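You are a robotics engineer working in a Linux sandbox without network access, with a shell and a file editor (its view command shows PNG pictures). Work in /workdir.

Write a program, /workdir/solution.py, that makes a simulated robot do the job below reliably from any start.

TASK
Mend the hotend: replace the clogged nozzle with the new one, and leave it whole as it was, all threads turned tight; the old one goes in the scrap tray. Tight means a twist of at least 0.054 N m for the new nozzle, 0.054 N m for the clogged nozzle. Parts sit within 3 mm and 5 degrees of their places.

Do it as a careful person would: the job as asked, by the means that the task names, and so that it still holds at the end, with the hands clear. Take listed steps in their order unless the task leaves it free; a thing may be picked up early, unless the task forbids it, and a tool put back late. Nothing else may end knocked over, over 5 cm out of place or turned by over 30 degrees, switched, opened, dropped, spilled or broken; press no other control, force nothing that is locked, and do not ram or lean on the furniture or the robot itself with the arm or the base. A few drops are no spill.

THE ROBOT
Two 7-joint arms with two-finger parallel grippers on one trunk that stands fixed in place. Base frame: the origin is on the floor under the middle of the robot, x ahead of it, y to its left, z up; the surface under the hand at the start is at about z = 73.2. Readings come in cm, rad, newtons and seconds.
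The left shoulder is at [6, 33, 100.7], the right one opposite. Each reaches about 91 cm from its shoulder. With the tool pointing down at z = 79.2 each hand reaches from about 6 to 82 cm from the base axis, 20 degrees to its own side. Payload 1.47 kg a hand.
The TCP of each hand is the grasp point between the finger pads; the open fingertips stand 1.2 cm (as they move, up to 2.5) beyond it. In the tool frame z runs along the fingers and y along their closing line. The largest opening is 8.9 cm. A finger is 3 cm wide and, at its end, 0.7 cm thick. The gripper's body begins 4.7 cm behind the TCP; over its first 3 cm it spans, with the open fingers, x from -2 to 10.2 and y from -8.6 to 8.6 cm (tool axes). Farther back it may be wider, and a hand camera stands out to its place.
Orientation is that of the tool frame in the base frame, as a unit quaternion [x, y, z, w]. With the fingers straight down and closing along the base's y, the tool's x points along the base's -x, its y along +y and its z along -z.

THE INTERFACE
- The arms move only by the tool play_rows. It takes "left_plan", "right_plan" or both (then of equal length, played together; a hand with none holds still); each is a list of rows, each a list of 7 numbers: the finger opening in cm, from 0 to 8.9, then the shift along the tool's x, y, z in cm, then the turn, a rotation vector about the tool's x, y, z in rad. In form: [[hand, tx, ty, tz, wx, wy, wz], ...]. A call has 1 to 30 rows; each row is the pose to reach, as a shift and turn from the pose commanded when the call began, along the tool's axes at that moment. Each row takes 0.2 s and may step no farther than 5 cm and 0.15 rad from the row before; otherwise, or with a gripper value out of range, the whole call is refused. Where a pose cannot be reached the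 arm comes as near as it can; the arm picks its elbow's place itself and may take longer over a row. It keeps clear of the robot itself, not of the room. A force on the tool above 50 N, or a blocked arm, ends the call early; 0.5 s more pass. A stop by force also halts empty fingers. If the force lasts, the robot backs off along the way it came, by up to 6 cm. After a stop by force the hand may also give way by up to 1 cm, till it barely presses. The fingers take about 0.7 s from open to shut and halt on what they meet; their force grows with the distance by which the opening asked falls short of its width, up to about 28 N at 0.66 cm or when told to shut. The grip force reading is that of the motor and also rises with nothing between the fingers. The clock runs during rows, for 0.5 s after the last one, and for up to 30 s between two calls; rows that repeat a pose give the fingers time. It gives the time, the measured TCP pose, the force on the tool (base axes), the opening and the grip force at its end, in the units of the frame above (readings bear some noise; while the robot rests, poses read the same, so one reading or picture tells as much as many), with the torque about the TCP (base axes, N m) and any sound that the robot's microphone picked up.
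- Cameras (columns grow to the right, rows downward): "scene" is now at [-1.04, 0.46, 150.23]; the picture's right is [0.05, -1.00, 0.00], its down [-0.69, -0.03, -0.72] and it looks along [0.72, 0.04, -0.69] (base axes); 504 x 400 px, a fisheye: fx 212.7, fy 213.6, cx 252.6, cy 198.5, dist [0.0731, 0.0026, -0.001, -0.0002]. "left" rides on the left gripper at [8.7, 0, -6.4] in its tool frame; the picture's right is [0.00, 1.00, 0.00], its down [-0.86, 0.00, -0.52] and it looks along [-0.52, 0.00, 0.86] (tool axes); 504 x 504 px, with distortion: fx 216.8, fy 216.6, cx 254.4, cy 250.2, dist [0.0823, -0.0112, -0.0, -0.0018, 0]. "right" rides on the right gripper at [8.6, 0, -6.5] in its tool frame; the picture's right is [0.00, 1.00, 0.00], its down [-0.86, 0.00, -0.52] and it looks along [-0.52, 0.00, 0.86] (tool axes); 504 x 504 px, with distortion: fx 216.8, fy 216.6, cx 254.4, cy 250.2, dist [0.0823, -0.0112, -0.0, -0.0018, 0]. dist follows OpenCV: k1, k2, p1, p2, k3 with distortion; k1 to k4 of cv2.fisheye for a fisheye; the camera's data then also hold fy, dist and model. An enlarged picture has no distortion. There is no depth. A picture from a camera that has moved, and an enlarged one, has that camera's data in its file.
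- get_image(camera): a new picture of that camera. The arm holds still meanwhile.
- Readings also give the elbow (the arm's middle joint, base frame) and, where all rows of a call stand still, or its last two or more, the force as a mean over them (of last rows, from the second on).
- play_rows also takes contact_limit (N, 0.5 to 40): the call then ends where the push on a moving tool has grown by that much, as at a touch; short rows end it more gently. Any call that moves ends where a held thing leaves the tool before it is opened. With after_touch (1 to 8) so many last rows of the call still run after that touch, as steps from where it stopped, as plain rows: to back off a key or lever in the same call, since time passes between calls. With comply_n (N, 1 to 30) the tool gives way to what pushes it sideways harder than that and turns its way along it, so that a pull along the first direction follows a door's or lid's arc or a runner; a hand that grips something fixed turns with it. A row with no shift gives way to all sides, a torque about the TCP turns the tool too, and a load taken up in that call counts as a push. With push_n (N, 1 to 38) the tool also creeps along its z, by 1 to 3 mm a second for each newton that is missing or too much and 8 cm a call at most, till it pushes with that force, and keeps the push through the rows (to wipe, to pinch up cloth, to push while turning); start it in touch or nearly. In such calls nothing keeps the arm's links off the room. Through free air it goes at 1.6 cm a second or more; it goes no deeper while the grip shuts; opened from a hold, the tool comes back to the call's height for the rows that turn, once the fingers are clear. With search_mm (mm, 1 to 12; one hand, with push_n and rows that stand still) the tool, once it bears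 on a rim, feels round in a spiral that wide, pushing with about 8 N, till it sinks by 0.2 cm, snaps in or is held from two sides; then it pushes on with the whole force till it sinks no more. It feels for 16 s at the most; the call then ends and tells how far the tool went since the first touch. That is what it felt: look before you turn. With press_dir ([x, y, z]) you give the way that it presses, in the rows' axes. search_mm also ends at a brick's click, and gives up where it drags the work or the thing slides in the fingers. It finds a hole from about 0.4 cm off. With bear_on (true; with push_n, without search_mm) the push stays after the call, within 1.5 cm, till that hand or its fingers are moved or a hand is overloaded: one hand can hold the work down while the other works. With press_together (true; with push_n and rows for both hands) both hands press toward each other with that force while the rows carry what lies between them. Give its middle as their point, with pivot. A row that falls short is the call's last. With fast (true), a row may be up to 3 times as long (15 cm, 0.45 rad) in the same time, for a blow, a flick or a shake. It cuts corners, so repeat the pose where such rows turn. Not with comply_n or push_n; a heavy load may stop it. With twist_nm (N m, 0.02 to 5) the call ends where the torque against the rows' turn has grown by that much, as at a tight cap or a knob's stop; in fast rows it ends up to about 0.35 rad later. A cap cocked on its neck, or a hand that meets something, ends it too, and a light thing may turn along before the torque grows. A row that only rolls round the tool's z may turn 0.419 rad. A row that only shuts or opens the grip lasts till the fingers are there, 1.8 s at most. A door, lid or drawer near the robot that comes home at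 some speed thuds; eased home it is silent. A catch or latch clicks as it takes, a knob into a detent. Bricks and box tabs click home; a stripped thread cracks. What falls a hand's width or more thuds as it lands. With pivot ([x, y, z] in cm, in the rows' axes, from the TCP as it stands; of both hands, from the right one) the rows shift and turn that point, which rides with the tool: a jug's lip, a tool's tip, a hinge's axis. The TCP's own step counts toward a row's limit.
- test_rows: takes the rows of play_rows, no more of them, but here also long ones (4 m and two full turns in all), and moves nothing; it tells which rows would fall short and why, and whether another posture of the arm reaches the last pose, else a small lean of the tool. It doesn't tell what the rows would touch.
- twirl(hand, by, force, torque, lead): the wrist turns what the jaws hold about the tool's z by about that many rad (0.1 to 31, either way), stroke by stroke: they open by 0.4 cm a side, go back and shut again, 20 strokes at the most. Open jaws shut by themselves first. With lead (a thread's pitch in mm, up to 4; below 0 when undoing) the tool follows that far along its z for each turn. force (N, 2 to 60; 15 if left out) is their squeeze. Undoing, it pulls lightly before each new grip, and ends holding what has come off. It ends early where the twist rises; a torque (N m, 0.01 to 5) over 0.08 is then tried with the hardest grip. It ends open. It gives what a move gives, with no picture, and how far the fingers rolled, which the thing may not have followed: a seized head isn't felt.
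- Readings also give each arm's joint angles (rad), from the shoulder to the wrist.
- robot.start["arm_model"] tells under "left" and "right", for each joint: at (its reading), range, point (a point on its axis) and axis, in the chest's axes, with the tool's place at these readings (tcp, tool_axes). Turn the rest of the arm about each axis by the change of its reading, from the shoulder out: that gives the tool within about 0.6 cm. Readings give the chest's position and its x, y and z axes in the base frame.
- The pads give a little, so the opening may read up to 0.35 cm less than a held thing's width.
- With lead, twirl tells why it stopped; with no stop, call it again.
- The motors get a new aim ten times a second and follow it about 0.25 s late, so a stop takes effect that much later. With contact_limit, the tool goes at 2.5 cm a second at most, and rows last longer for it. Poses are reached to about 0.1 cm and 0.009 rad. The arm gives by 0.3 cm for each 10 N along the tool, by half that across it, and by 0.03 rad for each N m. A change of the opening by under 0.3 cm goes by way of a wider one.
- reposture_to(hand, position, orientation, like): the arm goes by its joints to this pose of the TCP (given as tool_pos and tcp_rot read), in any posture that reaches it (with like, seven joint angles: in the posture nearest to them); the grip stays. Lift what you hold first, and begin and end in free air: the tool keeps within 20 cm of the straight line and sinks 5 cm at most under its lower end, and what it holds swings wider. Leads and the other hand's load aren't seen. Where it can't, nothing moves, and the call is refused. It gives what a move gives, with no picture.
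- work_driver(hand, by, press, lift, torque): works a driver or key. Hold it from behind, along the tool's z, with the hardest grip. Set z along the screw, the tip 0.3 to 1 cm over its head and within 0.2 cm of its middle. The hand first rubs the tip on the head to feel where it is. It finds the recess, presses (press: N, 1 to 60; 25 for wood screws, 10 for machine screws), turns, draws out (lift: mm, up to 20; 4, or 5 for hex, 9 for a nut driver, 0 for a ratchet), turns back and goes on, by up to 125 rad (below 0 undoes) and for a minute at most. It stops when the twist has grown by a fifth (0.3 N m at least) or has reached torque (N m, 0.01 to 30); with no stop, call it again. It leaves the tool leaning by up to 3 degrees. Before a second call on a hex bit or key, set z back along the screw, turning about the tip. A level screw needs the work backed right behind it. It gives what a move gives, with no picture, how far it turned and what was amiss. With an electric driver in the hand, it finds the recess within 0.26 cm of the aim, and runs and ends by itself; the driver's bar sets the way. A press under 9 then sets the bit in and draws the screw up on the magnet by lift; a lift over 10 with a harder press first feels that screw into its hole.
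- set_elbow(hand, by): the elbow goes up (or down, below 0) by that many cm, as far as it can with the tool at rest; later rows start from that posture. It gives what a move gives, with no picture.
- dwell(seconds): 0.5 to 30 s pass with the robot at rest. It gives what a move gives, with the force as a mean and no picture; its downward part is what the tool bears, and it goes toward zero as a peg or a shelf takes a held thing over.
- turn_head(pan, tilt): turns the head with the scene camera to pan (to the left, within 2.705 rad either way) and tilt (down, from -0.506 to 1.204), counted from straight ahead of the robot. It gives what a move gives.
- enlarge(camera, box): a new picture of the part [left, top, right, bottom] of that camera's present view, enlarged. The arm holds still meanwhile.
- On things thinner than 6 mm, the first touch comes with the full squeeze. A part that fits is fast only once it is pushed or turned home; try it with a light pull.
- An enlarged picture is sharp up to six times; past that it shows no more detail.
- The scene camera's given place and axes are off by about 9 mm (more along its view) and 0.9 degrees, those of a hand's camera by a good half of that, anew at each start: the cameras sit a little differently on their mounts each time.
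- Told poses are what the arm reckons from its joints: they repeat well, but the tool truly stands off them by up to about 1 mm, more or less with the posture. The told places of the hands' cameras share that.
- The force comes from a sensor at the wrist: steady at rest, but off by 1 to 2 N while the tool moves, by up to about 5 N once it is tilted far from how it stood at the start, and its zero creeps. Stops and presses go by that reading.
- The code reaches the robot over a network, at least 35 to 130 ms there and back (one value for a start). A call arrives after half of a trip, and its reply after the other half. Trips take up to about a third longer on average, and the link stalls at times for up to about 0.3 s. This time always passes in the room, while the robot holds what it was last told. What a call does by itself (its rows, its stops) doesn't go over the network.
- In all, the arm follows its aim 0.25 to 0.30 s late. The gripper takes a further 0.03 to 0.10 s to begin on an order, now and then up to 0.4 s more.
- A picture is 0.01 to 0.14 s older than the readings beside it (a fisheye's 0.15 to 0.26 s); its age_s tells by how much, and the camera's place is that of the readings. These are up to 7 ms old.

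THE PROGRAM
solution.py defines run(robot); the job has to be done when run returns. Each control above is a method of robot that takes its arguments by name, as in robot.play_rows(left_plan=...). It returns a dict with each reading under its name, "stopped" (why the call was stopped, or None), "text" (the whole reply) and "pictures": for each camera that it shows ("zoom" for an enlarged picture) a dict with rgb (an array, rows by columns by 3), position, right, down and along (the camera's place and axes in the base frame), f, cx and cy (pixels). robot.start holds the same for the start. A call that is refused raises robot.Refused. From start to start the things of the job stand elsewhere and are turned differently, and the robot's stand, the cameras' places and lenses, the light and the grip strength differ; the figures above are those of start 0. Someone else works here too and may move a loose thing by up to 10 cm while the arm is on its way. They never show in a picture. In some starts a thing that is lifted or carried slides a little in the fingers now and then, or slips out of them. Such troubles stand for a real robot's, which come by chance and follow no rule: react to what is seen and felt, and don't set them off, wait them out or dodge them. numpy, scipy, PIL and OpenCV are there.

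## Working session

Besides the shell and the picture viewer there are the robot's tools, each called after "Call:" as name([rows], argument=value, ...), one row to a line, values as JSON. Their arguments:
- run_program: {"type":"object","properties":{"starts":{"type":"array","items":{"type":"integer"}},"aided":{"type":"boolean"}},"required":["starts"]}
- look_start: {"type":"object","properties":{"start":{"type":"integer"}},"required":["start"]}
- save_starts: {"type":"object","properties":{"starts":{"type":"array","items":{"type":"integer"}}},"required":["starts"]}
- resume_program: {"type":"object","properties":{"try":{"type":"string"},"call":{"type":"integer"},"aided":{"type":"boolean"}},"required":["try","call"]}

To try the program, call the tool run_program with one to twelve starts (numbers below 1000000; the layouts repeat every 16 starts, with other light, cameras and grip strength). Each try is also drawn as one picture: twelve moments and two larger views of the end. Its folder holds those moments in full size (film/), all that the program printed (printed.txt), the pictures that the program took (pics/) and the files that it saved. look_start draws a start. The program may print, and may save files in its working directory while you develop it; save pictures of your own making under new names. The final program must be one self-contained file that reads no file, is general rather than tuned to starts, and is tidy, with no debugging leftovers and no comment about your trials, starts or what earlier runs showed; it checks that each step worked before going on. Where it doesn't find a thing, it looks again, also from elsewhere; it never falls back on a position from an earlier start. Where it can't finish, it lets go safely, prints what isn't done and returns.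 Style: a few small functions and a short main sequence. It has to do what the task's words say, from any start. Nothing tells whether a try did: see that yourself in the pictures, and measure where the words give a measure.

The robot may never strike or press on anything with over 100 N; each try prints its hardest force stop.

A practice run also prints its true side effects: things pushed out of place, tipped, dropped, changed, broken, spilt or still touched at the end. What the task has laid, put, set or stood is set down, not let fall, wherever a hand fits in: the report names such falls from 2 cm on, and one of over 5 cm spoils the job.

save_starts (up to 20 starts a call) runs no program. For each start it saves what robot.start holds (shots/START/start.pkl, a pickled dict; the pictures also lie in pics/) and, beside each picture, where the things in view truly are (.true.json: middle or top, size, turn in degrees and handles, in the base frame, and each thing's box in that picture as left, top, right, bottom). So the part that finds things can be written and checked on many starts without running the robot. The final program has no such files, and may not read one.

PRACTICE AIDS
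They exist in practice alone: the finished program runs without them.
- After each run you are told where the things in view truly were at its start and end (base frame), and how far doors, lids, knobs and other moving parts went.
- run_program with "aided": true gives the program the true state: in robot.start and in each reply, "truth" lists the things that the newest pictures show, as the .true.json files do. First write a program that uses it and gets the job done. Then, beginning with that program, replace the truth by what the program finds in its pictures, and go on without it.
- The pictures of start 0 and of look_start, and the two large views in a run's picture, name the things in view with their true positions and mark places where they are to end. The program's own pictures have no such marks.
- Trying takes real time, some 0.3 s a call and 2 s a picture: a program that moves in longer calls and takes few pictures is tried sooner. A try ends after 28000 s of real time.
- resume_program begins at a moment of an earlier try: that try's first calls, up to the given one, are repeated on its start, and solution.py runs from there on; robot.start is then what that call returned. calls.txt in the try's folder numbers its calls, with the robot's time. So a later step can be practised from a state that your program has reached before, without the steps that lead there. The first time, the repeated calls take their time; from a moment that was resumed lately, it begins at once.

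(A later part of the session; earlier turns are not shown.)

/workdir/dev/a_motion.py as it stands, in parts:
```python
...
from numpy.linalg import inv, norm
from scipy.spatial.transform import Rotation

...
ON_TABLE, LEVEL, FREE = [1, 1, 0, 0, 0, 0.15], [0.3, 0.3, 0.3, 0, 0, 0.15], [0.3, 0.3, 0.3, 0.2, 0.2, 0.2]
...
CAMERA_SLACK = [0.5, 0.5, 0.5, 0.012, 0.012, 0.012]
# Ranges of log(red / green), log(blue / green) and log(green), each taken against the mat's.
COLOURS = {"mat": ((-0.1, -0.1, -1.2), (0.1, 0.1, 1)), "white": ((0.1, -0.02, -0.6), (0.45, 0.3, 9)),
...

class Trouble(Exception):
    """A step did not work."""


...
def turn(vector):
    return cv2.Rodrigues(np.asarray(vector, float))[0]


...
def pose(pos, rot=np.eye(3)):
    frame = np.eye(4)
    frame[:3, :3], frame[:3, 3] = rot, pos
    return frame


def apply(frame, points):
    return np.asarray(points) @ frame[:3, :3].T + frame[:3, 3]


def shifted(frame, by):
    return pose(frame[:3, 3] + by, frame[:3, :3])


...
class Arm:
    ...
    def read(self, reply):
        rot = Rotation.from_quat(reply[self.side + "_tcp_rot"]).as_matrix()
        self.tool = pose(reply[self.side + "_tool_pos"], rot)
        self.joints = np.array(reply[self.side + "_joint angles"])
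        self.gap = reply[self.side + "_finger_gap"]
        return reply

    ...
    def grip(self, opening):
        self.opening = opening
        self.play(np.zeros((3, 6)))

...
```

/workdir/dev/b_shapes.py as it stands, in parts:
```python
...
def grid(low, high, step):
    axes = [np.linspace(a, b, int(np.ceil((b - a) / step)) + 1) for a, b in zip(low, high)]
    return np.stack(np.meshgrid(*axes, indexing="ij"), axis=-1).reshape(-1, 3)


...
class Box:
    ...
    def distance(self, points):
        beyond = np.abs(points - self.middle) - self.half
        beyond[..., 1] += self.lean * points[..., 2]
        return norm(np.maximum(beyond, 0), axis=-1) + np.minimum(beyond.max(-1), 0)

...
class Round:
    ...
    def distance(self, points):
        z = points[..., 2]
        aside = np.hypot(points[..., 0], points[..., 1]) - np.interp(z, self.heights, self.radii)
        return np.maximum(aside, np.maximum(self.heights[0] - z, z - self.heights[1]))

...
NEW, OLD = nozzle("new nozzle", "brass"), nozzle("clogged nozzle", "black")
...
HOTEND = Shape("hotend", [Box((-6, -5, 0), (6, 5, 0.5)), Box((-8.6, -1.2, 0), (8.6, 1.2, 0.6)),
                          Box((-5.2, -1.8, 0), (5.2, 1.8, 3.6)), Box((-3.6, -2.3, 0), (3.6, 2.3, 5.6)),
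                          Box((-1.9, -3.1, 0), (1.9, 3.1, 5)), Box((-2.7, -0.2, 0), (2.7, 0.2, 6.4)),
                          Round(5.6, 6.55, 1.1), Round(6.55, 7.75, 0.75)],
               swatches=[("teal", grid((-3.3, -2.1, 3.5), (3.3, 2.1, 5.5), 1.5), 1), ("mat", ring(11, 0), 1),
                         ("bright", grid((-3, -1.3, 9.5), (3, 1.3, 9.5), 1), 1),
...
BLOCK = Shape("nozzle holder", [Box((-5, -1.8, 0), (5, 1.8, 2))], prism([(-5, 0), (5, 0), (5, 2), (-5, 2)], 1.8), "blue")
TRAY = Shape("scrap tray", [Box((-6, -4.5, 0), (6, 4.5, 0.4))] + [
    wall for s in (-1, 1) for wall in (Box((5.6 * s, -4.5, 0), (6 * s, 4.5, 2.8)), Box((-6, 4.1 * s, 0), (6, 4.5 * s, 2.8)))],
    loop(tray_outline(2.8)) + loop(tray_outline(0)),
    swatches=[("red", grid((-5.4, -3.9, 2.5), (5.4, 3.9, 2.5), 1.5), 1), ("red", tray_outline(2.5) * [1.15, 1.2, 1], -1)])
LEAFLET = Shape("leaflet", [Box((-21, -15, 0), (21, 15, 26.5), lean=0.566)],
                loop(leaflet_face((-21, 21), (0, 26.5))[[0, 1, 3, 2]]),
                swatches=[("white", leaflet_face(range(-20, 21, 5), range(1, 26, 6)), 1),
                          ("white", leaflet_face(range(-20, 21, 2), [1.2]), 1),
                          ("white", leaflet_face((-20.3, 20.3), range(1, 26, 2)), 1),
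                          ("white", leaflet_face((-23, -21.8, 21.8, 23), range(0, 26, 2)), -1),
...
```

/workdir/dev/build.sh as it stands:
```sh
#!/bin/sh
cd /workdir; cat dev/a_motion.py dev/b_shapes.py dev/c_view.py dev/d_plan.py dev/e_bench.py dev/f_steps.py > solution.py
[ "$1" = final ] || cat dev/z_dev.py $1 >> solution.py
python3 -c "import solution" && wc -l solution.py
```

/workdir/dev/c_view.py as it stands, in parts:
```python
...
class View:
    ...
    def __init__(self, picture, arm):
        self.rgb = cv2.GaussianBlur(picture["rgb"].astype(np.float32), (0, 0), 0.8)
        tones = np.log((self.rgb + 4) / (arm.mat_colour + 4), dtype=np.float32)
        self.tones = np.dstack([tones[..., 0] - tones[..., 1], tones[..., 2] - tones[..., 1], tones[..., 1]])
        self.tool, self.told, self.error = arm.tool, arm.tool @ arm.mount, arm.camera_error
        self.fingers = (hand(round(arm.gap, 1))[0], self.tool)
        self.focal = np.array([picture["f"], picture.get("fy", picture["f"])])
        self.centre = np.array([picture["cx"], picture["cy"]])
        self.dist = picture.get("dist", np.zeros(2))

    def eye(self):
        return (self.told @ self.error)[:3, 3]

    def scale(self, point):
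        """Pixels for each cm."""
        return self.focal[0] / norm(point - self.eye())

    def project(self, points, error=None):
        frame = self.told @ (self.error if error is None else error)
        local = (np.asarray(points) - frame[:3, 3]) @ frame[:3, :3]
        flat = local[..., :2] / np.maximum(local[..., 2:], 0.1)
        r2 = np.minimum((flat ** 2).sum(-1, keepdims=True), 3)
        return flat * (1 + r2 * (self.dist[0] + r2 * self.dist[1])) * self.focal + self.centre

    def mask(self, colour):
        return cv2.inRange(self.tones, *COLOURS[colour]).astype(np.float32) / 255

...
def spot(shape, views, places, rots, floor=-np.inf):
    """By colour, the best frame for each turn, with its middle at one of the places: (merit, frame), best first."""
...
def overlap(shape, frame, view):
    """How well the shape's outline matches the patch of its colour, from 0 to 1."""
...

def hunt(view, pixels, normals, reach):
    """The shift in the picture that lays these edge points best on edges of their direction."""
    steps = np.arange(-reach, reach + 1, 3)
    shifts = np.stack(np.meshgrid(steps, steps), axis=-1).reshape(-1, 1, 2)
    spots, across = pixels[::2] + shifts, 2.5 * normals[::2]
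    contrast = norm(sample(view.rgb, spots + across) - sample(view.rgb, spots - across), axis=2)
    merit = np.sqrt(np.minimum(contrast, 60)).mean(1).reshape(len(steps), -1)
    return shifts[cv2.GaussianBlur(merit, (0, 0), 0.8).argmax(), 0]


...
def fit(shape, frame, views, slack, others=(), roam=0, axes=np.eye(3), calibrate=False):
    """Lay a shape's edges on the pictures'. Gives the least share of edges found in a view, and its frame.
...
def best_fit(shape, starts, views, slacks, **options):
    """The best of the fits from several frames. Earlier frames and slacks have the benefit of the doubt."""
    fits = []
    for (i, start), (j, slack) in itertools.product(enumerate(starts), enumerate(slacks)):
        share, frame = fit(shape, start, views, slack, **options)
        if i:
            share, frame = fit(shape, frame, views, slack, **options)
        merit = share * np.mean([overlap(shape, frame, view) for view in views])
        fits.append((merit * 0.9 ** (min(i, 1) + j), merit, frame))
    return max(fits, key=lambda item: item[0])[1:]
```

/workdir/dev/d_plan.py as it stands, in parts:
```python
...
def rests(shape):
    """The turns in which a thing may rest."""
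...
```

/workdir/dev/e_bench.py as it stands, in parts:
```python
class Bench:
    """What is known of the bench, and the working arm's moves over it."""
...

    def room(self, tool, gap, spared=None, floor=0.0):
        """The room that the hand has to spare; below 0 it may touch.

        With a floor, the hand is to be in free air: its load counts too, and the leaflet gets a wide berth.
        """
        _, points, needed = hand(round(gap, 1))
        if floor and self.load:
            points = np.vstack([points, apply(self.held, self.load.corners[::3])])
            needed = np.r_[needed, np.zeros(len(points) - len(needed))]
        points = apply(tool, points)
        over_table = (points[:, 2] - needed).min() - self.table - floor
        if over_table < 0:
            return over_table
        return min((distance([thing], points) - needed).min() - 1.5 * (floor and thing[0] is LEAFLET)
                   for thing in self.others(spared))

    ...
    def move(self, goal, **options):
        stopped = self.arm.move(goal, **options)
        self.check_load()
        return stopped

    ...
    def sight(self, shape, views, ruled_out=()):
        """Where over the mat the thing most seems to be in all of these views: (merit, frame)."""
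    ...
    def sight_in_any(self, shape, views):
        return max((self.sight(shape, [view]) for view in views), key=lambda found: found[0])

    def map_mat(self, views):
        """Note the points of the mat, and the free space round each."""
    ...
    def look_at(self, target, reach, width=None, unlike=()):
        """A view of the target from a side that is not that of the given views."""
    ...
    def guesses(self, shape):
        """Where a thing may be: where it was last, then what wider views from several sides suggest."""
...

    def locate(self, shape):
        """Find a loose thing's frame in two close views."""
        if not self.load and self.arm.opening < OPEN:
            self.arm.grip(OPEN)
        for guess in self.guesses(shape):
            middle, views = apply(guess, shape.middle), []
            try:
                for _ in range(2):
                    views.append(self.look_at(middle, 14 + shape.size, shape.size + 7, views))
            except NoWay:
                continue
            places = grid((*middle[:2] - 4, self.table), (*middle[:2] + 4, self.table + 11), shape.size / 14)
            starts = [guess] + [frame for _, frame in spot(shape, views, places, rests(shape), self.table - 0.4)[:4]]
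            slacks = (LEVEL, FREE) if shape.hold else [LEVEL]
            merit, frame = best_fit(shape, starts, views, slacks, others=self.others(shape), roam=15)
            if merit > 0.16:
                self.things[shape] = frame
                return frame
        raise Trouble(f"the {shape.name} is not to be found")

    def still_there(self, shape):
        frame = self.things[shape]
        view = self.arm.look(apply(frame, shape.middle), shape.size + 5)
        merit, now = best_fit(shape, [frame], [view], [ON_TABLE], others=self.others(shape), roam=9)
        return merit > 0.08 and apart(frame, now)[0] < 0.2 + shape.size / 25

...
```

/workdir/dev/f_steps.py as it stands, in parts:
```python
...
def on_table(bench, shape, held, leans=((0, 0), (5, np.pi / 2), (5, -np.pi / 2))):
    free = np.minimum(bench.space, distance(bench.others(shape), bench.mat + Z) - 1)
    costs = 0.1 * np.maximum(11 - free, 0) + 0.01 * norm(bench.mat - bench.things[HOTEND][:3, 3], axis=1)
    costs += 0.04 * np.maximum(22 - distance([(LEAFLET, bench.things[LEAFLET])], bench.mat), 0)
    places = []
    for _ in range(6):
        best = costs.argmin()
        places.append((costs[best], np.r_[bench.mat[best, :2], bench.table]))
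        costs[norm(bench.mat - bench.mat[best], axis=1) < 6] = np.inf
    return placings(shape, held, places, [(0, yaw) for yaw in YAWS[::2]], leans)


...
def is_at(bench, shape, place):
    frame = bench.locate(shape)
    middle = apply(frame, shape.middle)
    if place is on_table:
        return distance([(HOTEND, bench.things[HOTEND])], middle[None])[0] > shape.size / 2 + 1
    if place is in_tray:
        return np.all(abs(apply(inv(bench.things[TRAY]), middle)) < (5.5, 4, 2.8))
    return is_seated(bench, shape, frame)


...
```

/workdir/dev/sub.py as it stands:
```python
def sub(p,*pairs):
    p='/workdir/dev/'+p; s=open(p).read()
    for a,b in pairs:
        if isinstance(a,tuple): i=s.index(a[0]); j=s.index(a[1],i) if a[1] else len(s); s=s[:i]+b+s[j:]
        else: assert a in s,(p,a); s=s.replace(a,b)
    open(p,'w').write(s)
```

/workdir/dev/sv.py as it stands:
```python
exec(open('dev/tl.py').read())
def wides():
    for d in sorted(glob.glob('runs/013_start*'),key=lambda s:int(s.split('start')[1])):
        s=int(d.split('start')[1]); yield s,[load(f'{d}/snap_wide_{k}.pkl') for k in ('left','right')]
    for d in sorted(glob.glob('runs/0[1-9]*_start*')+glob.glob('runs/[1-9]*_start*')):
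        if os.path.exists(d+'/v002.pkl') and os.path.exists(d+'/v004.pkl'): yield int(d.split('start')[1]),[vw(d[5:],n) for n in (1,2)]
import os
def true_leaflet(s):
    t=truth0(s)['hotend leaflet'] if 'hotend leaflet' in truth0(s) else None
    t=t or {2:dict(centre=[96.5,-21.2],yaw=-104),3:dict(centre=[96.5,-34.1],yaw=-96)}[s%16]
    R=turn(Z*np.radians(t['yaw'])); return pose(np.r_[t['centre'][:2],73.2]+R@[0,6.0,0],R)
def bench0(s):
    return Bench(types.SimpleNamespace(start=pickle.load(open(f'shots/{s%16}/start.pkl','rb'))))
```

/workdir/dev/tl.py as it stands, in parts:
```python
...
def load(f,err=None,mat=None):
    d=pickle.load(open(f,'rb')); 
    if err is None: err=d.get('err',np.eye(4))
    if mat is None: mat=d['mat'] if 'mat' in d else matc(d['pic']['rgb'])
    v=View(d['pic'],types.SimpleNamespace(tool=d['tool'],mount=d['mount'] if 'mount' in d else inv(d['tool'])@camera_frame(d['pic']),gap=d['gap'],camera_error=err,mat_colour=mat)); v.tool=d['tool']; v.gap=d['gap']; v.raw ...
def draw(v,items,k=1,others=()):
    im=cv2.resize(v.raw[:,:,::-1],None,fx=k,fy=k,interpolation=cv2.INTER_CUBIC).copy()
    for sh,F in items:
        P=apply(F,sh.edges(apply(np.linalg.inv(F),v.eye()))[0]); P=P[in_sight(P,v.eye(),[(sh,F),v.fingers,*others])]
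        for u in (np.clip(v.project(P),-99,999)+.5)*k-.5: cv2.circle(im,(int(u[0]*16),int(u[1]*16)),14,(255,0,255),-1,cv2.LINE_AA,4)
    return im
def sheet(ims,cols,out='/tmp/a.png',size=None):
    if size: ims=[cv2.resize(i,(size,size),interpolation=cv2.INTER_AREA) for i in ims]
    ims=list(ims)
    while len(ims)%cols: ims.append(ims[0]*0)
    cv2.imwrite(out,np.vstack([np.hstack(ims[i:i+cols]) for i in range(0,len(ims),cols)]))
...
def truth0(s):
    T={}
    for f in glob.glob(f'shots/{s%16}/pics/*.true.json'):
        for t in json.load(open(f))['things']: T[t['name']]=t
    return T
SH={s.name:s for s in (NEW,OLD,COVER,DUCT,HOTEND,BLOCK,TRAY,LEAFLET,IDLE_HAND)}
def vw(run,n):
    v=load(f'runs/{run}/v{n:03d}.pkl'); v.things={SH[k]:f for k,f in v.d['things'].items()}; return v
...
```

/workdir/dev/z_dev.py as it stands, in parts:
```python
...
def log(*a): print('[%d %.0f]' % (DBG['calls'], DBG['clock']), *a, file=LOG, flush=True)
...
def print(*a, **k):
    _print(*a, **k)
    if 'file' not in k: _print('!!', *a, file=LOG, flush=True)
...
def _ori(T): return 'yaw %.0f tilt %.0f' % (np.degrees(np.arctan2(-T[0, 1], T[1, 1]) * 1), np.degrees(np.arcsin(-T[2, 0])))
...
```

View /tmp/a.png

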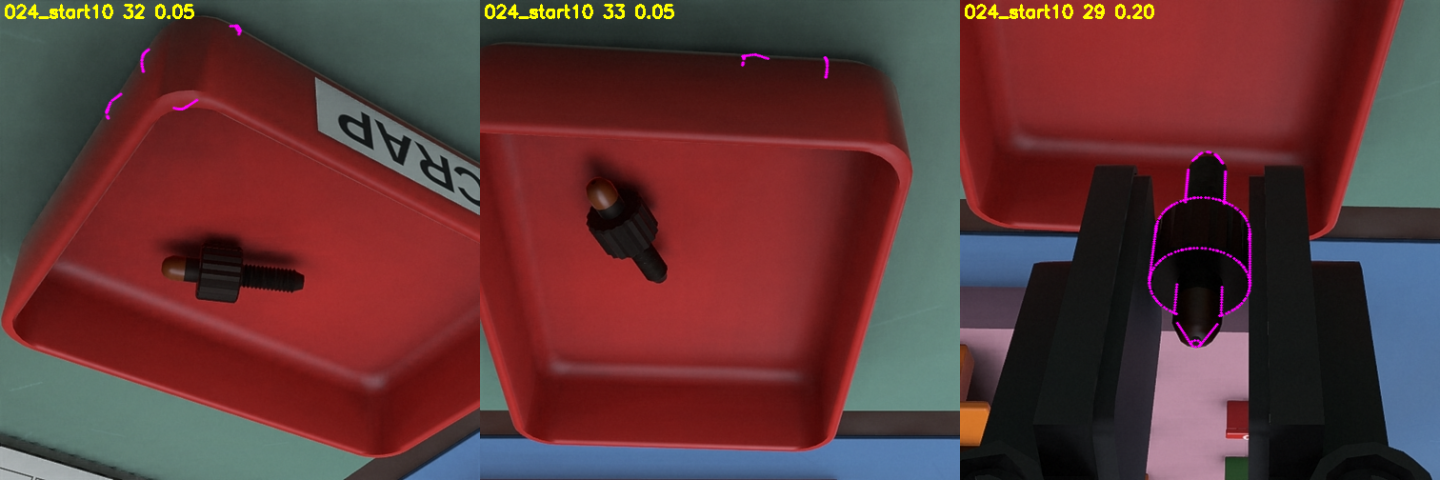

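```bash
cd /workdir; cat > /tmp/t5.py <<'E'
exec(open('dev/tl.py').read())
import os
ims=[]
for run in sorted(os.listdir('runs')):
  if run<'021': continue
  L=[f for f in sorted(glob.glob(f'runs/{run}/f*.pkl')) if (lambda d:d[0]=='clogged nozzle' and len(d[2])==2 and d[1][0][2,3]<78)(pickle.load(open(f,'rb')))]
  for f in L[:1]:
    name,starts,ns,F,m=pickle.load(open(f,'rb')); V=[vw(run,k) for k in ns]; v=V[0]
    c=np.array(v.T[name]['centre']) if name in v.T else apply(F,OLD.middle)
    u=v.project(c+Z*.1).astype(int); t=v.tones[u[1]-6:u[1]+7,u[0]-6:u[0]+7].reshape(-1,3)
    red=v.tones[v.mask('red')>0]
    print(run,'%.2f'%m,'mat',v.d['mat'],'nozzle',np.percentile(t,[10,90],axis=0).T.round(1).tolist(),'red',np.percentile(red,[2,50],axis=0).T.round(1).tolist())
    if m<.4 or len(ims)<4: ims+=[v.raw[:,:,::-1].copy(),np.dstack([v.mask('black')*255,v.mask('black')*255,v.mask('red')*255]).astype(np.uint8)]
sheet(ims[:8],4,size=360)
E
python3 /tmp/t5.py | sed -E 's/([0-9]\.[0-9])[0-9]{5,}/\1/g'
```

```text
021_start0 0.54 mat [100. 125. 104.] nozzle [[0.4, 0.6], [-0.1, -0.0], [-1.9, -1.6]] red [[1.0, 1.5], [-0.1, 0.0], [-2.3, -1.3]]
021_start11 0.36 mat [108. 137. 120.] nozzle [[0.4, 0.6], [-0.1, 0.0], [-2.6, -1.8]] red [[0.9, 1.2], [-0.1, 0.1], [-2.8, -1.2]]
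021_start15 0.35 mat [ 98. 127. 108.] nozzle [[0.4, 0.5], [-0.0, 0.0], [-1.7, -1.4]] red [[0.9, 1.3], [-0.1, 0.1], [-2.3, -1.0]]
021_start3 0.34 mat [115. 141. 119.] nozzle [[0.4, 0.4], [-0.0, 0.0], [-1.7, -1.5]] red [[1.0, 1.1], [-0.1, 0.1], [-2.2, -0.9]]
021_start9 0.34 mat [109. 130. 107.] nozzle [[0.4, 0.7], [-0.1, -0.0], [-2.1, -1.6]] red [[1.0, 1.5], [-0.1, -0.0], [-2.1, -1.4]]
022_start0 0.48 mat [100. 125. 104.] nozzle [[0.4, 0.5], [-0.0, 0.0], [-1.9, -1.6]] red [[1.0, 1.5], [-0.1, 0.0], [-2.3, -1.3]]
022_start102 0.51 mat [ 91. 123. 106.] nozzle [[0.4, 0.4], [0.0, 0.1], [-1.5, -1.4]] red [[1.0, 1.3], [-0.0, 0.1], [-1.9, -1.0]]
022_start103 0.41 mat [ 96. 118.  97.] nozzle [[0.4, 0.5], [-0.1, 0.0], [-1.8, -1.5]] red [[0.9, 1.1], [-0.2, 0.1], [-2.3, -0.8]]
022_start104 0.41 mat [101. 126. 107.] nozzle [[0.5, 0.7], [-0.1, 0.0], [-2.4, -1.9]] red [[1.0, 1.6], [-0.2, 0.0], [-2.5, -1.7]]
022_start108 0.45 mat [112. 137. 115.] nozzle [[0.5, 0.7], [-0.1, -0.0], [-2.8, -2.1]] red [[1.0, 1.5], [-0.2, -0.0], [-2.5, -1.8]]
022_start109 0.44 mat [104. 141. 127.] nozzle [[0.4, 0.6], [-0.0, 0.0], [-2.1, -1.8]] red [[1.0, 1.5], [-0.1, 0.0], [-2.3, -1.5]]
023_start102 0.43 mat [ 97. 130. 113.] nozzle [[0.4, 0.6], [-0.0, 0.0], [-2.4, -1.7]] red [[1.0, 1.3], [-0.1, 0.1], [-2.2, -1.0]]
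023_start110 0.42 mat [119. 147. 127.] nozzle [[0.4, 0.5], [-0.0, 0.0], [-1.7, -1.6]] red [[1.0, 1.4], [-0.1, 0.1], [-2.0, -1.2]]
023_start111 0.28 mat [106. 132. 113.] nozzle [[0.4, 0.5], [-0.0, 0.0], [-1.9, -1.4]] red [[0.8, 1.0], [-0.1, 0.1], [-2.3, -0.6]]
024_start10 0.05 mat [101. 133. 125.] nozzle [[0.4, 0.8], [-0.0, 0.0], [-2.2, -1.3]] red [[0.9, 1.5], [-0.1, 0.0], [-2.0, -1.2]]
024_start101 0.41 mat [114. 137. 109.] nozzle [[0.4, 0.6], [-0.1, 0.0], [-2.0, -1.3]] red [[1.0, 1.3], [-0.1, 0.1], [-2.2, -1.2]]
024_start104 0.38 mat [114. 142. 121.] nozzle [[0.4, 0.7], [-0.1, 0.1], [-2.8, -2.0]] red [[0.9, 1.5], [-0.2, 0.0], [-2.8, -1.6]]
```

View /tmp/a.png

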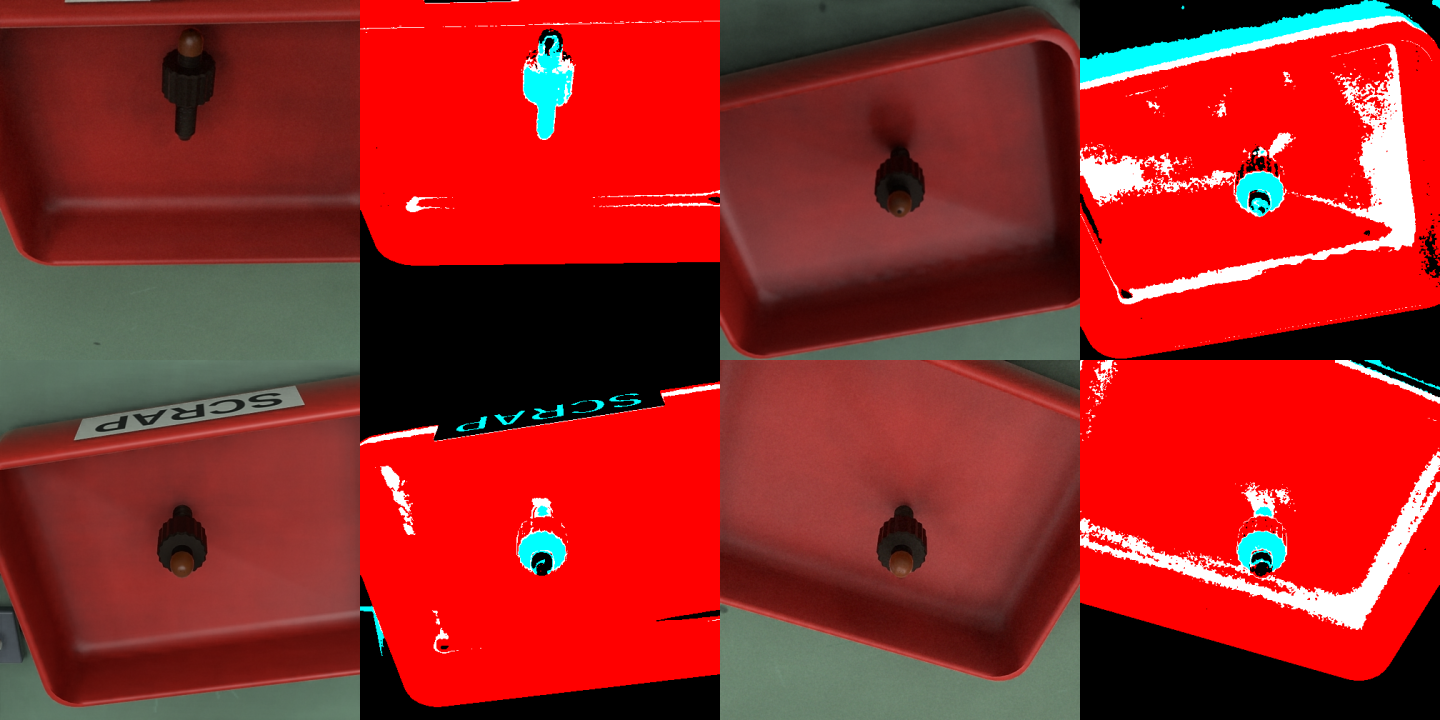

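```bash
cd /workdir; cat > dev/reg.py <<'E'
# regression of locate's two-view fits and the survey's sights on saved views: reg.py [first run] [name]
import sys,os,collections
exec(open('dev/sv.py').read())
first=sys.argv[1]; only=sys.argv[2:] 
R=collections.defaultdict(list)
for run in sorted(os.listdir('runs')):
  if run<first or not os.path.exists(f'runs/{run}/v004.pkl'): continue
  for f in sorted(glob.glob(f'runs/{run}/f*.pkl')):
    name,starts,ns,F,m=pickle.load(open(f,'rb'))
    if len(ns)!=2 or (only and not any(o in name for o in only)): continue
    shape=SH[name]; V=[vw(run,k) for k in ns]; t=V[1].T.get(name) or V[0].T.get(name); table=V[0].d['table']
    if not t or 'centre' not in t: continue
    middle=apply(starts[0],shape.middle)
    if norm(middle[:2]-t['centre'][:2])>4: continue
    places = grid((*middle[:2] - 4, table), (*middle[:2] + 4, table + 11), shape.size / 14)
    sp=spot(shape, V, places, rests(shape), table - 0.4)[:4]
    others=[(s,g) for s,g in V[0].things.items() if s is not shape]
    m2,G=best_fit(shape,[g for _,g in sp],V,(LEVEL, FREE) if shape.hold else [LEVEL],others=others,roam=15)
    e=norm((apply(G,shape.middle)-t['centre'])[:2]); R[name].append((m2,e,sp[0][0]))
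    if e>.3 or m2<.25: print(run,ns,name,'old %.2f new %.2f err %.2f spot %.2f'%(m,m2,e,sp[0][0]),t['centre'],t.get('tilt'),flush=True)
for k,v in R.items(): print(k,len(v),'merit',np.percentile(np.array(v)[:,0],[0,10,50]),'spot',np.percentile(np.array(v)[:,2],[0,10,50]))
E
cat > /tmp/e1.py <<'E'
exec(open('dev/sub.py').read())
sub('a_motion.py',(("# Ranges of log(red","\n\nclass Trouble"),'''# Ranges of log(red / green), log(blue / green) and log(brightest of the three), each taken against the mat's.
COLOURS = {"mat": ((-0.1, -0.1, -1.2), (0.1, 0.1, 1)), "white": ((0.1, -0.02, -0.35), (0.45, 0.3, 9)),
           "teal": ((-2, 0.05, -1.8), (-0.12, 0.4, 1.2)), "red": ((0.8, -0.3, -1.8), (4, 0.4, 2)),
           "blue": ((-1, 0.45, -1.3), (0.2, 2, 2)), "brass": ((0.15, -4, -1.5), (1.1, -0.25, 3)),
           "black": ((0.1, -0.5, -9), (2, 0.4, -0.8)), "bright": ((0.1, -0.02, 0.4), (0.45, 0.3, 9))}
'''))
sub('c_view.py',("tones[..., 2] - tones[..., 1], tones[..., 1]])","tones[..., 2] - tones[..., 1], tones.max(2)])"))
E
cp dev/a_motion.py /tmp/a_old.py; cp dev/c_view.py /tmp/c_old.py
time python3 dev/reg.py 022 clogged; python3 /tmp/e1.py; python3 dev/reg.py 022 clogged; python3 /tmp/t5.py >/dev/null
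```

```text
022_start0 [23, 24] clogged nozzle old 0.57 new 0.23 err 3.20 spot 0.28 [59.0, -2.5, 81.2] 0
022_start108 [23, 24] clogged nozzle old 0.55 new 0.01 err 3.80 spot 0.42 [59.0, 2.5, 81.2] 0
024_start10 [32, 33] clogged nozzle old 0.05 new 0.04 err 4.81 spot 0.34 [79.8, 3.1, 74.3] 90
clogged nozzle 24 merit [0.008 0.245 0.46 ] spot [0.228 0.241 0.28 ]
022_start0 [23, 24] clogged nozzle old 0.57 new 0.13 err 2.90 spot 0.24 [59.0, -2.5, 81.2] 0
022_start108 [23, 24] clogged nozzle old 0.55 new 0.01 err 3.82 spot 0.39 [59.0, 2.5, 81.2] 0
024_start104 [25, 26] clogged nozzle old 0.48 new 0.21 err 3.24 spot 0.34 [59.0, -2.5, 81.2] 0
clogged nozzle 24 merit [0.006 0.25  0.476] spot [0.228 0.238 0.26 ]
real	1m30.729s
user	1m28.944s
sys	0m1.753s
```

View /tmp/a.png

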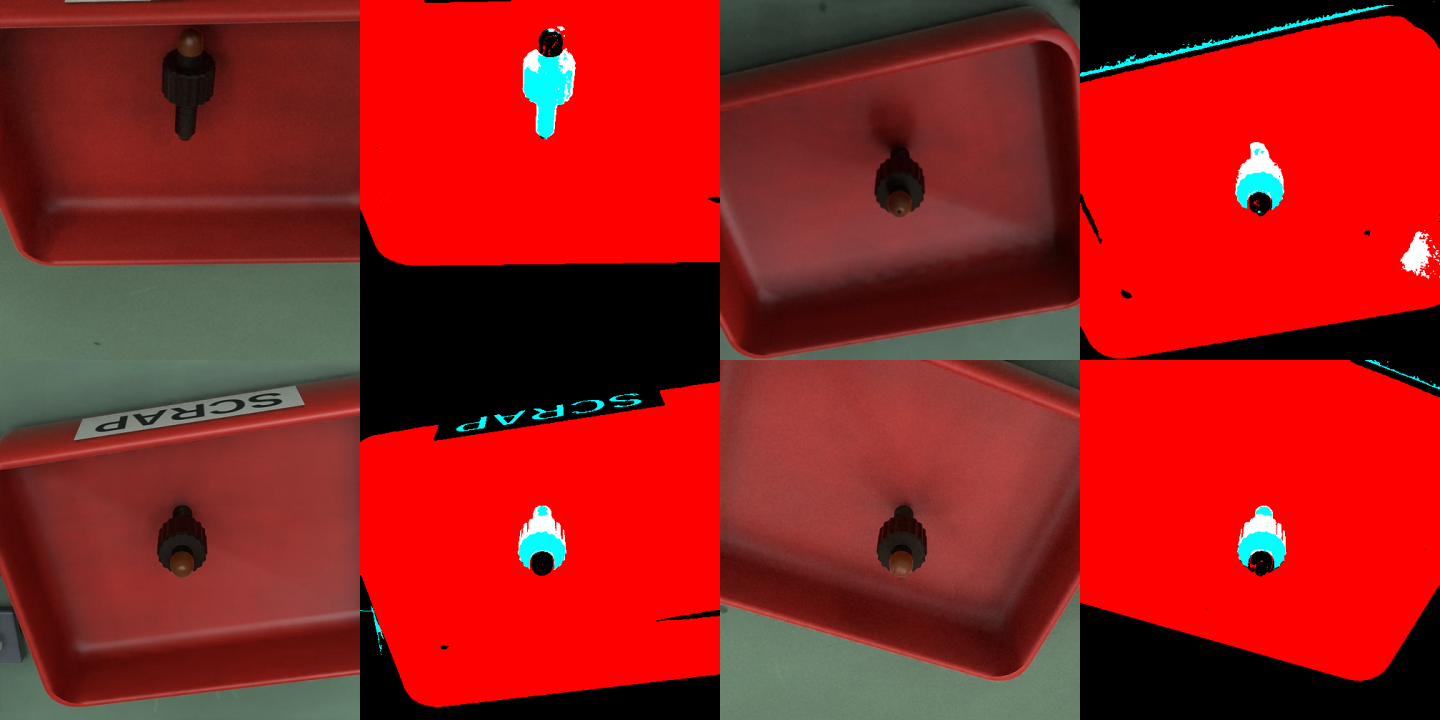

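```bash
cd /workdir; cat > /tmp/e1.py <<'E'
exec(open('dev/sub.py').read())
sub('e_bench.py',("""shape.size / 14)
""","""shape.size / 14)
            places = places[self.away_from(HOTEND, places) > 0]
"""),
("""    def room(self""",'''    def away_from(self, shape, points):
        return shape.distance(apply(inv(self.things[shape]), np.atleast_2d(points)))

    def room(self'''))
sub('f_steps.py',("distance([(LEAFLET, bench.things[LEAFLET])], bench.mat)","bench.away_from(LEAFLET, bench.mat)"),
 ("distance([(HOTEND, bench.things[HOTEND])], middle[None])[0]","bench.away_from(HOTEND, middle)[0]"))
E
python3 /tmp/e1.py; dev/build.sh
sed -i 's/^    sp=spot/    places=places[distance([(HOTEND,V[0].things[HOTEND])],places)>0]\n    sp=spot/' dev/reg.py
cat > dev/reg2.py <<'E'
# regression of the survey
import sys,os
exec(open('dev/sv.py').read())
seen=set()
for run in sorted(os.listdir('runs'),reverse=True):
  s=int(run.split('start')[1])
  if run<sys.argv[1] or s in seen or not os.path.exists(f'runs/{run}/v013.pkl'): continue
  seen.add(s); b=bench0(s); W=[vw(run,n) for n in (1,2)]; C=[vw(run,n) for n in (3,4)]; b.map_mat(W); T=truth0(s)
  e=lambda F,sh,n:norm((apply(F,sh.middle)-T[n]['centre'])[:2])
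  m,H=b.sight_in_any(HOTEND,W); m1,L=b.sight(LEAFLET,W); m2,H2=b.sight(HOTEND,C[:1]); o='%-13s hot %.2f e%.1f close %.2f e%.1f leaf %.2f e%.1f'%(run,m,e(H,HOTEND,'fan duct'),m2,e(H2,HOTEND,'fan duct'),m1,norm((L[:3,3]-true_leaflet(s)[:3,3])[:2]))
  err=vw(run,13).d['err']; C[0].error=err
  for sh in BLOCK,TRAY:
    m,F=b.sight(sh,C[:1]); o+=' | %.2f %.2f'%(m,fit(sh,F,C[:1],ON_TABLE,roam=6)[0])
  m,F=b.sight_in_any(NEW,C); o+=' | new %.2f e%.1f'%(m,e(F,NEW,'new nozzle') if 'new nozzle' in T else -1); print(o,flush=True)
E
(python3 dev/reg.py 023 > /tmp/o1 2>&1 & python3 dev/reg2.py 021 > /tmp/o2 2>&1; wait); cat /tmp/o1 /tmp/o2
```

```text
1110 solution.py
023_start101 [11, 12] fan duct old 0.44 new 0.05 err 0.82 spot 0.42 [59.0, 2.5, 80.8] 0
023_start101 [24, 25] fan duct old 0.21 new 0.22 err 0.13 spot 0.52 [39.6, 10.8, 74.8] 90
023_start102 [10, 11] fan duct old 0.44 new 0.17 err 0.39 spot 0.38 [59.0, 2.5, 80.8] 0
023_start102 [42, 43] heater cover old 0.93 new 0.21 err 0.12 spot 0.54 [53.0, 16.0, 74.4] 0
023_start102 [52, 53] fan duct old 0.43 new 0.14 err 0.02 spot 0.42 [59.0, 2.5, 80.8] 0
023_start110 [11, 12] fan duct old 0.45 new 0.08 err 1.23 spot 0.42 [59.0, 2.5, 80.8] 0
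023_start110 [17, 18] heater cover old 0.80 new 0.17 err 0.09 spot 0.39 [59.0, 2.5, 81.0] 0
023_start110 [47, 48] heater cover old 0.83 new 0.19 err 0.16 spot 0.41 [59.0, 2.5, 81.0] 0
023_start110 [53, 54] fan duct old 0.44 new 0.13 err 0.24 spot 0.42 [59.0, 2.5, 80.8] 0
023_start111 [47, 48] heater cover old 0.80 new 0.24 err 0.11 spot 0.37 [59.0, 2.5, 81.0] 0
024_start10 [11, 12] fan duct old 0.46 new 0.06 err 0.64 spot 0.41 [59.0, 2.5, 80.8] 0
024_start101 [11, 12] fan duct old 0.51 new 0.04 err 1.29 spot 0.43 [59.0, 2.5, 80.8] 0
024_start101 [17, 18] heater cover old 0.84 new 0.24 err 0.12 spot 0.38 [59.0, 2.5, 81.0] 0
024_start101 [48, 49] heater cover old 0.83 new 0.22 err 0.14 spot 0.37 [59.0, 2.5, 81.0] 0
024_start104 [17, 18] heater cover old 0.74 new 0.21 err 0.02 spot 0.38 [59.0, -2.5, 81.0] 0
024_start104 [21, 22] heater cover old 0.71 new 0.18 err 0.14 spot 0.52 [58.0, 11.1, 74.4] 0
024_start104 [25, 26] clogged nozzle old 0.48 new 0.13 err 2.81 spot 0.32 [59.0, -2.5, 81.2] 0
024_start104 [43, 44] heater cover old 0.80 new 0.14 err 0.11 spot 0.53 [58.0, 11.1, 74.4] 0
024_start104 [47, 48] heater cover old 0.75 new 0.18 err 0.10 spot 0.40 [59.0, -2.5, 81.0] 0
024_start104 [53, 54] fan duct old 0.50 new 0.12 err 0.18 spot 0.41 [59.0, -2.5, 80.8] 0
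fan duct 24 merit [0.041 0.064 0.561] spot [0.384 0.412 0.479]
heater cover 22 merit [0.135 0.177 0.264] spot [0.335 0.368 0.466]
scrap tray 12 merit [0.507 0.57  0.624] spot [0.943 0.946 0.978]
clogged nozzle 12 merit [0.134 0.349 0.492] spot [0.244 0.245 0.26 ]
new nozzle 15 merit [0.48  0.487 0.624] spot [0.291 0.302 0.336]
024_start104  hot 0.17 e1.5 close 0.25 e1.1 leaf 0.26 e1.8 | 0.65 0.99 | 1.00 0.86 | new 0.67 e1.0
024_start101  hot 0.16 e1.1 close 0.22 e0.5 leaf 0.28 e0.6 | 0.64 1.00 | 1.00 0.78 | new 0.60 e0.1
024_start10   hot 0.17 e1.0 close 0.26 e1.0 leaf 0.25 e1.3 | 0.71 1.00 | 1.00 0.80 | new 0.34 e1.7
023_start111  hot 0.16 e0.6 close 0.22 e0.6 leaf 0.29 e1.4 | 0.65 1.00 | 1.00 0.88 | new 0.58 e0.2
023_start110  hot 0.18 e0.2 close 0.29 e0.4 leaf 0.40 e1.3 | 0.69 1.00 | 0.99 0.85 | new 0.71 e0.5
023_start102  hot 0.14 e2.3 close 0.21 e1.1 leaf 0.23 e1.1 | 0.72 1.00 | 0.99 0.91 | new 0.68 e1.4
022_start109  hot 0.21 e1.1 close 0.29 e0.4 leaf 0.25 e1.1 | 0.71 0.99 | 0.99 0.77 | new 0.67 e0.2
022_start108  hot 0.19 e1.0 close 0.29 e0.2 leaf 0.36 e1.2 | 0.65 0.99 | 0.99 0.73 | new 0.67 e0.7
022_start103  hot 0.22 e1.1 close 0.24 e0.6 leaf 0.36 e0.9 | 0.68 1.00 | 1.00 0.75 | new 0.66 e0.6
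022_start0    hot 0.20 e0.4 close 0.26 e0.9 leaf 0.26 e1.5 | 0.64 1.00 | 1.00 0.73 | new 0.55 e0.7
021_start9    hot 0.24 e1.0 close 0.27 e1.3 leaf 0.47 e1.4 | 0.68 1.00 | 1.00 0.75 | new 0.63 e0.2
021_start3    hot 0.23 e1.6 close 0.33 e0.8 leaf 0.21 e1.4 | 0.70 0.98 | 1.00 0.96 | new 0.57 e0.7
021_start15   hot 0.16 e0.3 close 0.22 e0.6 leaf 0.31 e1.4 | 0.68 0.99 | 1.00 0.75 | new 0.55 e0.1
021_start11   hot 0.20 e0.6 close 0.23 e1.1 leaf 0.58 e0.8 | 0.52 0.97 | 0.99 0.71 | new 0.66 e0.5
```

```bash
cd /workdir; cat > /tmp/e1.py <<'E'
exec(open('dev/sub.py').read())
sub('e_bench.py',(("            places = grid((*middle[:2] - 4","            if merit > 0.16"),"""            merit, frame = self.recognise(shape, guess, views)
"""),
("    def locate(self",'''    def recognise(self, shape, guess, views):
        """The best fit near a guess, with the thing upright, on its side or upside down: (merit, frame)."""
        x, y, _ = apply(guess, shape.middle)
        places = grid((x - 4, y - 4, self.table), (x + 4, y + 4, self.table + 11), shape.size / 14)
        found = spot(shape, views, places[self.away_from(HOTEND, places) > 0], rests(shape), self.table - 0.4)
        starts = [guess]
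        for up, count in (1, 2), (0, 4), (-1, 1):
            starts += [frame for _, frame in found if round(frame[2, 2]) == up][:count]
        return best_fit(shape, starts, views, (LEVEL, FREE) if shape.hold else [LEVEL], others=self.others(shape), roam=15)

    def locate(self'''))
s=open('dev/reg.py').read(); i=s.index("    places = grid"); j=s.index("    e=norm")
s=s[:i]+"    b=Bench.__new__(Bench); b.things=V[0].things; b.table=table; t0=time.time(); m2,G=b.recognise(shape,pose(middle+[2,1,9]-shape.middle),V); sp=[[time.time()-t0]]\n"+s[j:]
s=s.replace("spot","secs").replace("t.get('tilt'),","t.get('tilt'),G[2,2].round(2),"); open('dev/reg.py','w').write(s)
E
python3 /tmp/e1.py; dev/build.sh; (python3 dev/reg.py 023 cover > /tmp/o1 2>&1 & python3 dev/reg.py 023 duct > /tmp/o2 2>&1; wait); cat /tmp/o1 /tmp/o2
```

```text
1116 solution.py
023_start102 [16, 17] heater cover old 0.75 new 0.12 err 3.53 secs 8.38 [59.0, 2.5, 81.0] 0 0.93
023_start102 [42, 43] heater cover old 0.93 new 0.20 err 0.03 secs 6.49 [53.0, 16.0, 74.4] 0 1.0
023_start111 [47, 48] heater cover old 0.80 new 0.24 err 0.11 secs 8.22 [59.0, 2.5, 81.0] 0 0.0
024_start101 [48, 49] heater cover old 0.83 new 0.22 err 0.14 secs 9.33 [59.0, 2.5, 81.0] 0 0.0
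heater cover 22 merit [0.118 0.225 0.806] secs [6.07  6.175 7.744]
023_start101 [11, 12] fan duct old 0.44 new 0.10 err 0.20 secs 10.42 [59.0, 2.5, 80.8] 0 1.0
023_start102 [52, 53] fan duct old 0.43 new 0.24 err 0.11 secs 9.78 [59.0, 2.5, 80.8] 0 1.0
024_start10 [11, 12] fan duct old 0.46 new 0.07 err 0.52 secs 10.93 [59.0, 2.5, 80.8] 0 1.0
024_start101 [11, 12] fan duct old 0.51 new 0.11 err 0.19 secs 11.06 [59.0, 2.5, 80.8] 0 1.0
fan duct 24 merit [0.066 0.149 0.565] secs [6.243 6.39  8.643]
```

```bash
cd /workdir; cat > /tmp/t6.py <<'E'
exec(open('dev/tl.py').read())
ims=[]
for run,n in (('023_start102',43),('023_start111',48),('024_start101',12)):
    name,starts,ns,F,m=pickle.load(open(f'runs/{run}/f{n:03d}.pkl','rb')); V=[vw(run,k) for k in ns]; shape=SH[name]; table=V[0].d['table']
    x,y,_=apply(F,shape.middle)+[2,1,0]
    places = grid((x - 4, y - 4, table), (x + 4, y + 4, table + 11), shape.size / 14)
    places=places[distance([(HOTEND,V[0].things[HOTEND])],places)>0]
    found = spot(shape, V, places, rests(shape), table - 0.4)
    mm,G=[f for f in found if f[1][2,2]>.9][0]; print(name,mm,G[:3,3]-F[:3,3])
    ims+=[draw(v,[(shape,G)]) for v in V]
    others=[(s,g) for s,g in V[0].things.items() if s is not shape]
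    for roam in (15,15,15,25):
        s,G=fit(shape,G,V,LEVEL,others,roam=roam); print('  ',s,G[:3,3]-F[:3,3],V[0].scale(F[:3,3]))
sheet(ims,3,size=400)
E
python3 /tmp/t6.py
```

```text
heater cover 0.5369589000980071 [-0.085  0.128  1.034]
   0.29746133 [ 0.004 -0.007  1.019] 50.311866886519674
   0.31263378 [ 0.004 -0.007  1.017] 50.311866886519674
   0.30898625 [ 0.004 -0.008  1.014] 50.311866886519674
   0.9864801 [ 0.003 -0.003 -0.001] 50.311866886519674
heater cover 0.36313518707813136 [0.261 0.139 2.514]
   0.19636801 [0.004 0.005 2.21 ] 50.494495097403345
   0.1854662 [0.015 0.018 2.245] 50.494495097403345
   0.1831258 [0.007 0.013 2.227] 50.494495097403345
   0.30559134 [0.003 0.006 1.276] 50.494495097403345
fan duct 0.36923104651591304 [-0.588  0.765  1.634]
   0.18034959 [-0.545  1.182  1.451] 34.58740076121462
   0.19808453 [-0.319  1.285  0.859] 34.58740076121462
   0.19056267 [-0.207  1.335  0.298] 34.58740076121462
   0.2377706 [ 0.343  1.27  -0.098] 34.58740076121462
```

View /tmp/a.png

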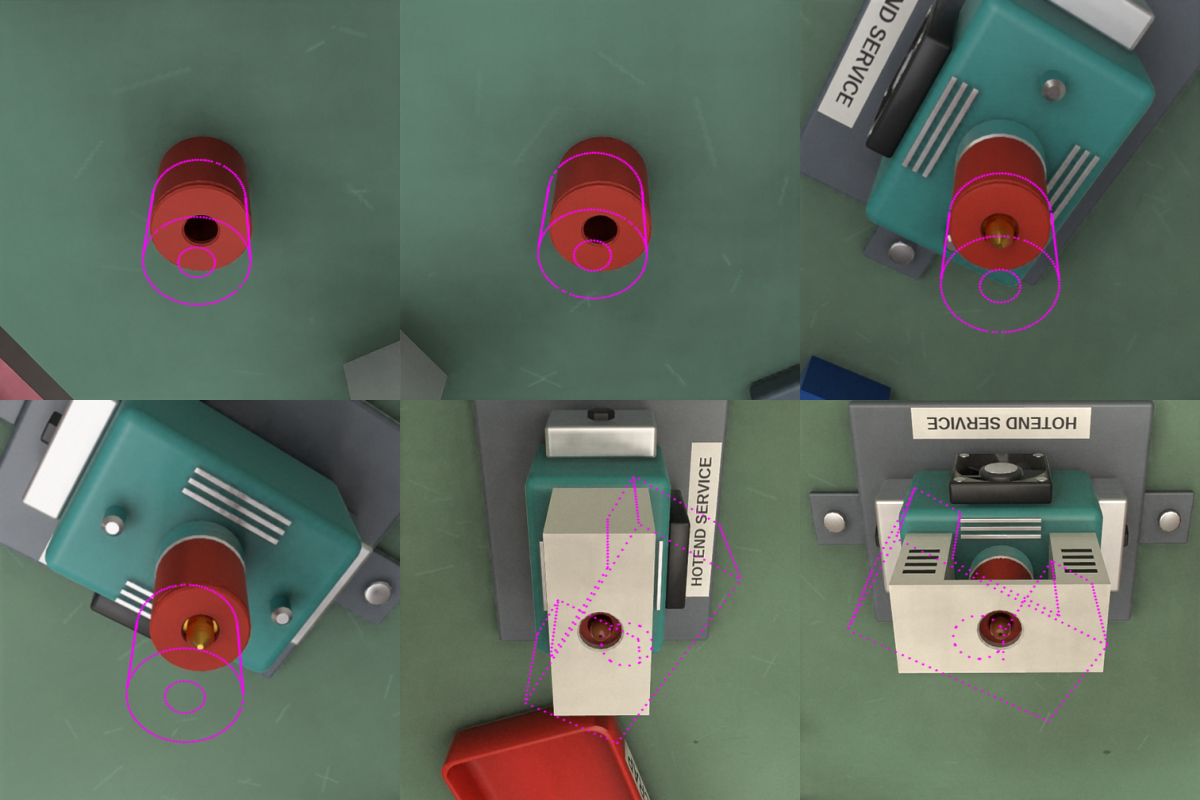

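```bash
cd /workdir; cat > /tmp/e1.py <<'E'
exec(open('dev/sub.py').read())
sub('a_motion.py',("from scipy.spatial","from scipy.optimize import minimize\nfrom scipy.spatial"))
sub('c_view.py',("""        if i:
            share, frame = fit(shape, frame, views, slack, **options)
""",""),
("def hunt(",'''def match_outline(shape, frame, views):
    """Shift and spin a frame till the shape's outline lies best on the patches of its colour."""
    def moved(by):
        middle = pose(apply(frame, shape.middle))
        return middle @ pose(by[:3] * shape.size, turn(Z * 2 * by[3])) @ inv(middle) @ frame

    return moved(minimize(lambda by: -sum(overlap(shape, moved(by), view) for view in views), np.zeros(4),
                          method="Nelder-Mead", options={"initial_simplex": -0.15 * np.eye(5, 4), "maxfev": 90}).x)


def hunt('''))
sub('e_bench.py',(("        for up, count in (1, 2)","        return best_fit(shape, starts, views, (LEV"),'''        for up, count in (1, 1), (0, 3), (-1, 1):
            frames = [frame for _, frame in found if round(frame[2, 2]) == up]
            starts += [match_outline(shape, frame, views) for frame in frames[:count]]
'''))
E
python3 /tmp/e1.py; dev/build.sh; (python3 dev/reg.py 023 cover clogged tray > /tmp/o1 2>&1 & python3 dev/reg.py 023 duct new > /tmp/o2 2>&1; wait); cat /tmp/o1 /tmp/o2
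```

```text
1126 solution.py
023_start102 [16, 17] heater cover old 0.75 new 0.16 err 4.03 secs 5.24 [59.0, 2.5, 81.0] 0 0.18
024_start104 [25, 26] clogged nozzle old 0.48 new 0.23 err 3.07 secs 3.32 [59.0, -2.5, 81.2] 0 0.07
heater cover 22 merit [0.159 0.731 0.84 ] secs [4.369 4.457 5.073]
scrap tray 12 merit [0.499 0.507 0.588] secs [0.86  0.861 0.933]
clogged nozzle 12 merit [0.23  0.348 0.492] secs [3.129 3.182 3.333]
fan duct 24 merit [0.395 0.478 0.561] secs [3.907 4.13  5.089]
new nozzle 15 merit [0.472 0.486 0.629] secs [3.005 3.157 3.292]
```

```bash
cd /workdir; cat > /tmp/e1.py <<'E'
exec(open('dev/sub.py').read())
sub('e_bench.py',(("        for guess in self.guesses(shape):","    def still_there"),'''        best = (0, None)
        for guess in self.guesses(shape):
            views = []
            with contextlib.suppress(NoWay):
                for _ in range(2):
                    views.append(self.look_at(apply(guess, shape.middle), 14 + shape.size, shape.size + 7, views))
                best = max(best, self.recognise(shape, guess, views), key=lambda found: found[0])
            if best[0] > 0.27:
                break
        if best[0] < 0.13:
            raise Trouble(f"the {shape.name} is not to be found")
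        self.things[shape] = best[1]
        return best[1]

'''))
E
python3 /tmp/e1.py
cat > dev/x_drop.py <<'E'
_rng = np.random.default_rng(int(time.time() * 1000) % 2**31); _dropped = []
_check = Bench.check_load
def _maybe(b):
    if b.load and _dropped.count(b.load) < 1 and len(_dropped) < 3 and _rng.random() < 0.12:
        _dropped.append(b.load); log('XXXX drop', b.load.name, b.arm.tool[:3, 3], _ori(b.arm.tool))
        b.arm.grip(b.load.open); b.arm.move(shifted(b.arm.tool, Z * 2.5)); b.arm.grip(0)
    _check(b)
Bench.check_load = _maybe
E
dev/build.sh dev/x_drop.py
```

```text
1135 solution.py
```

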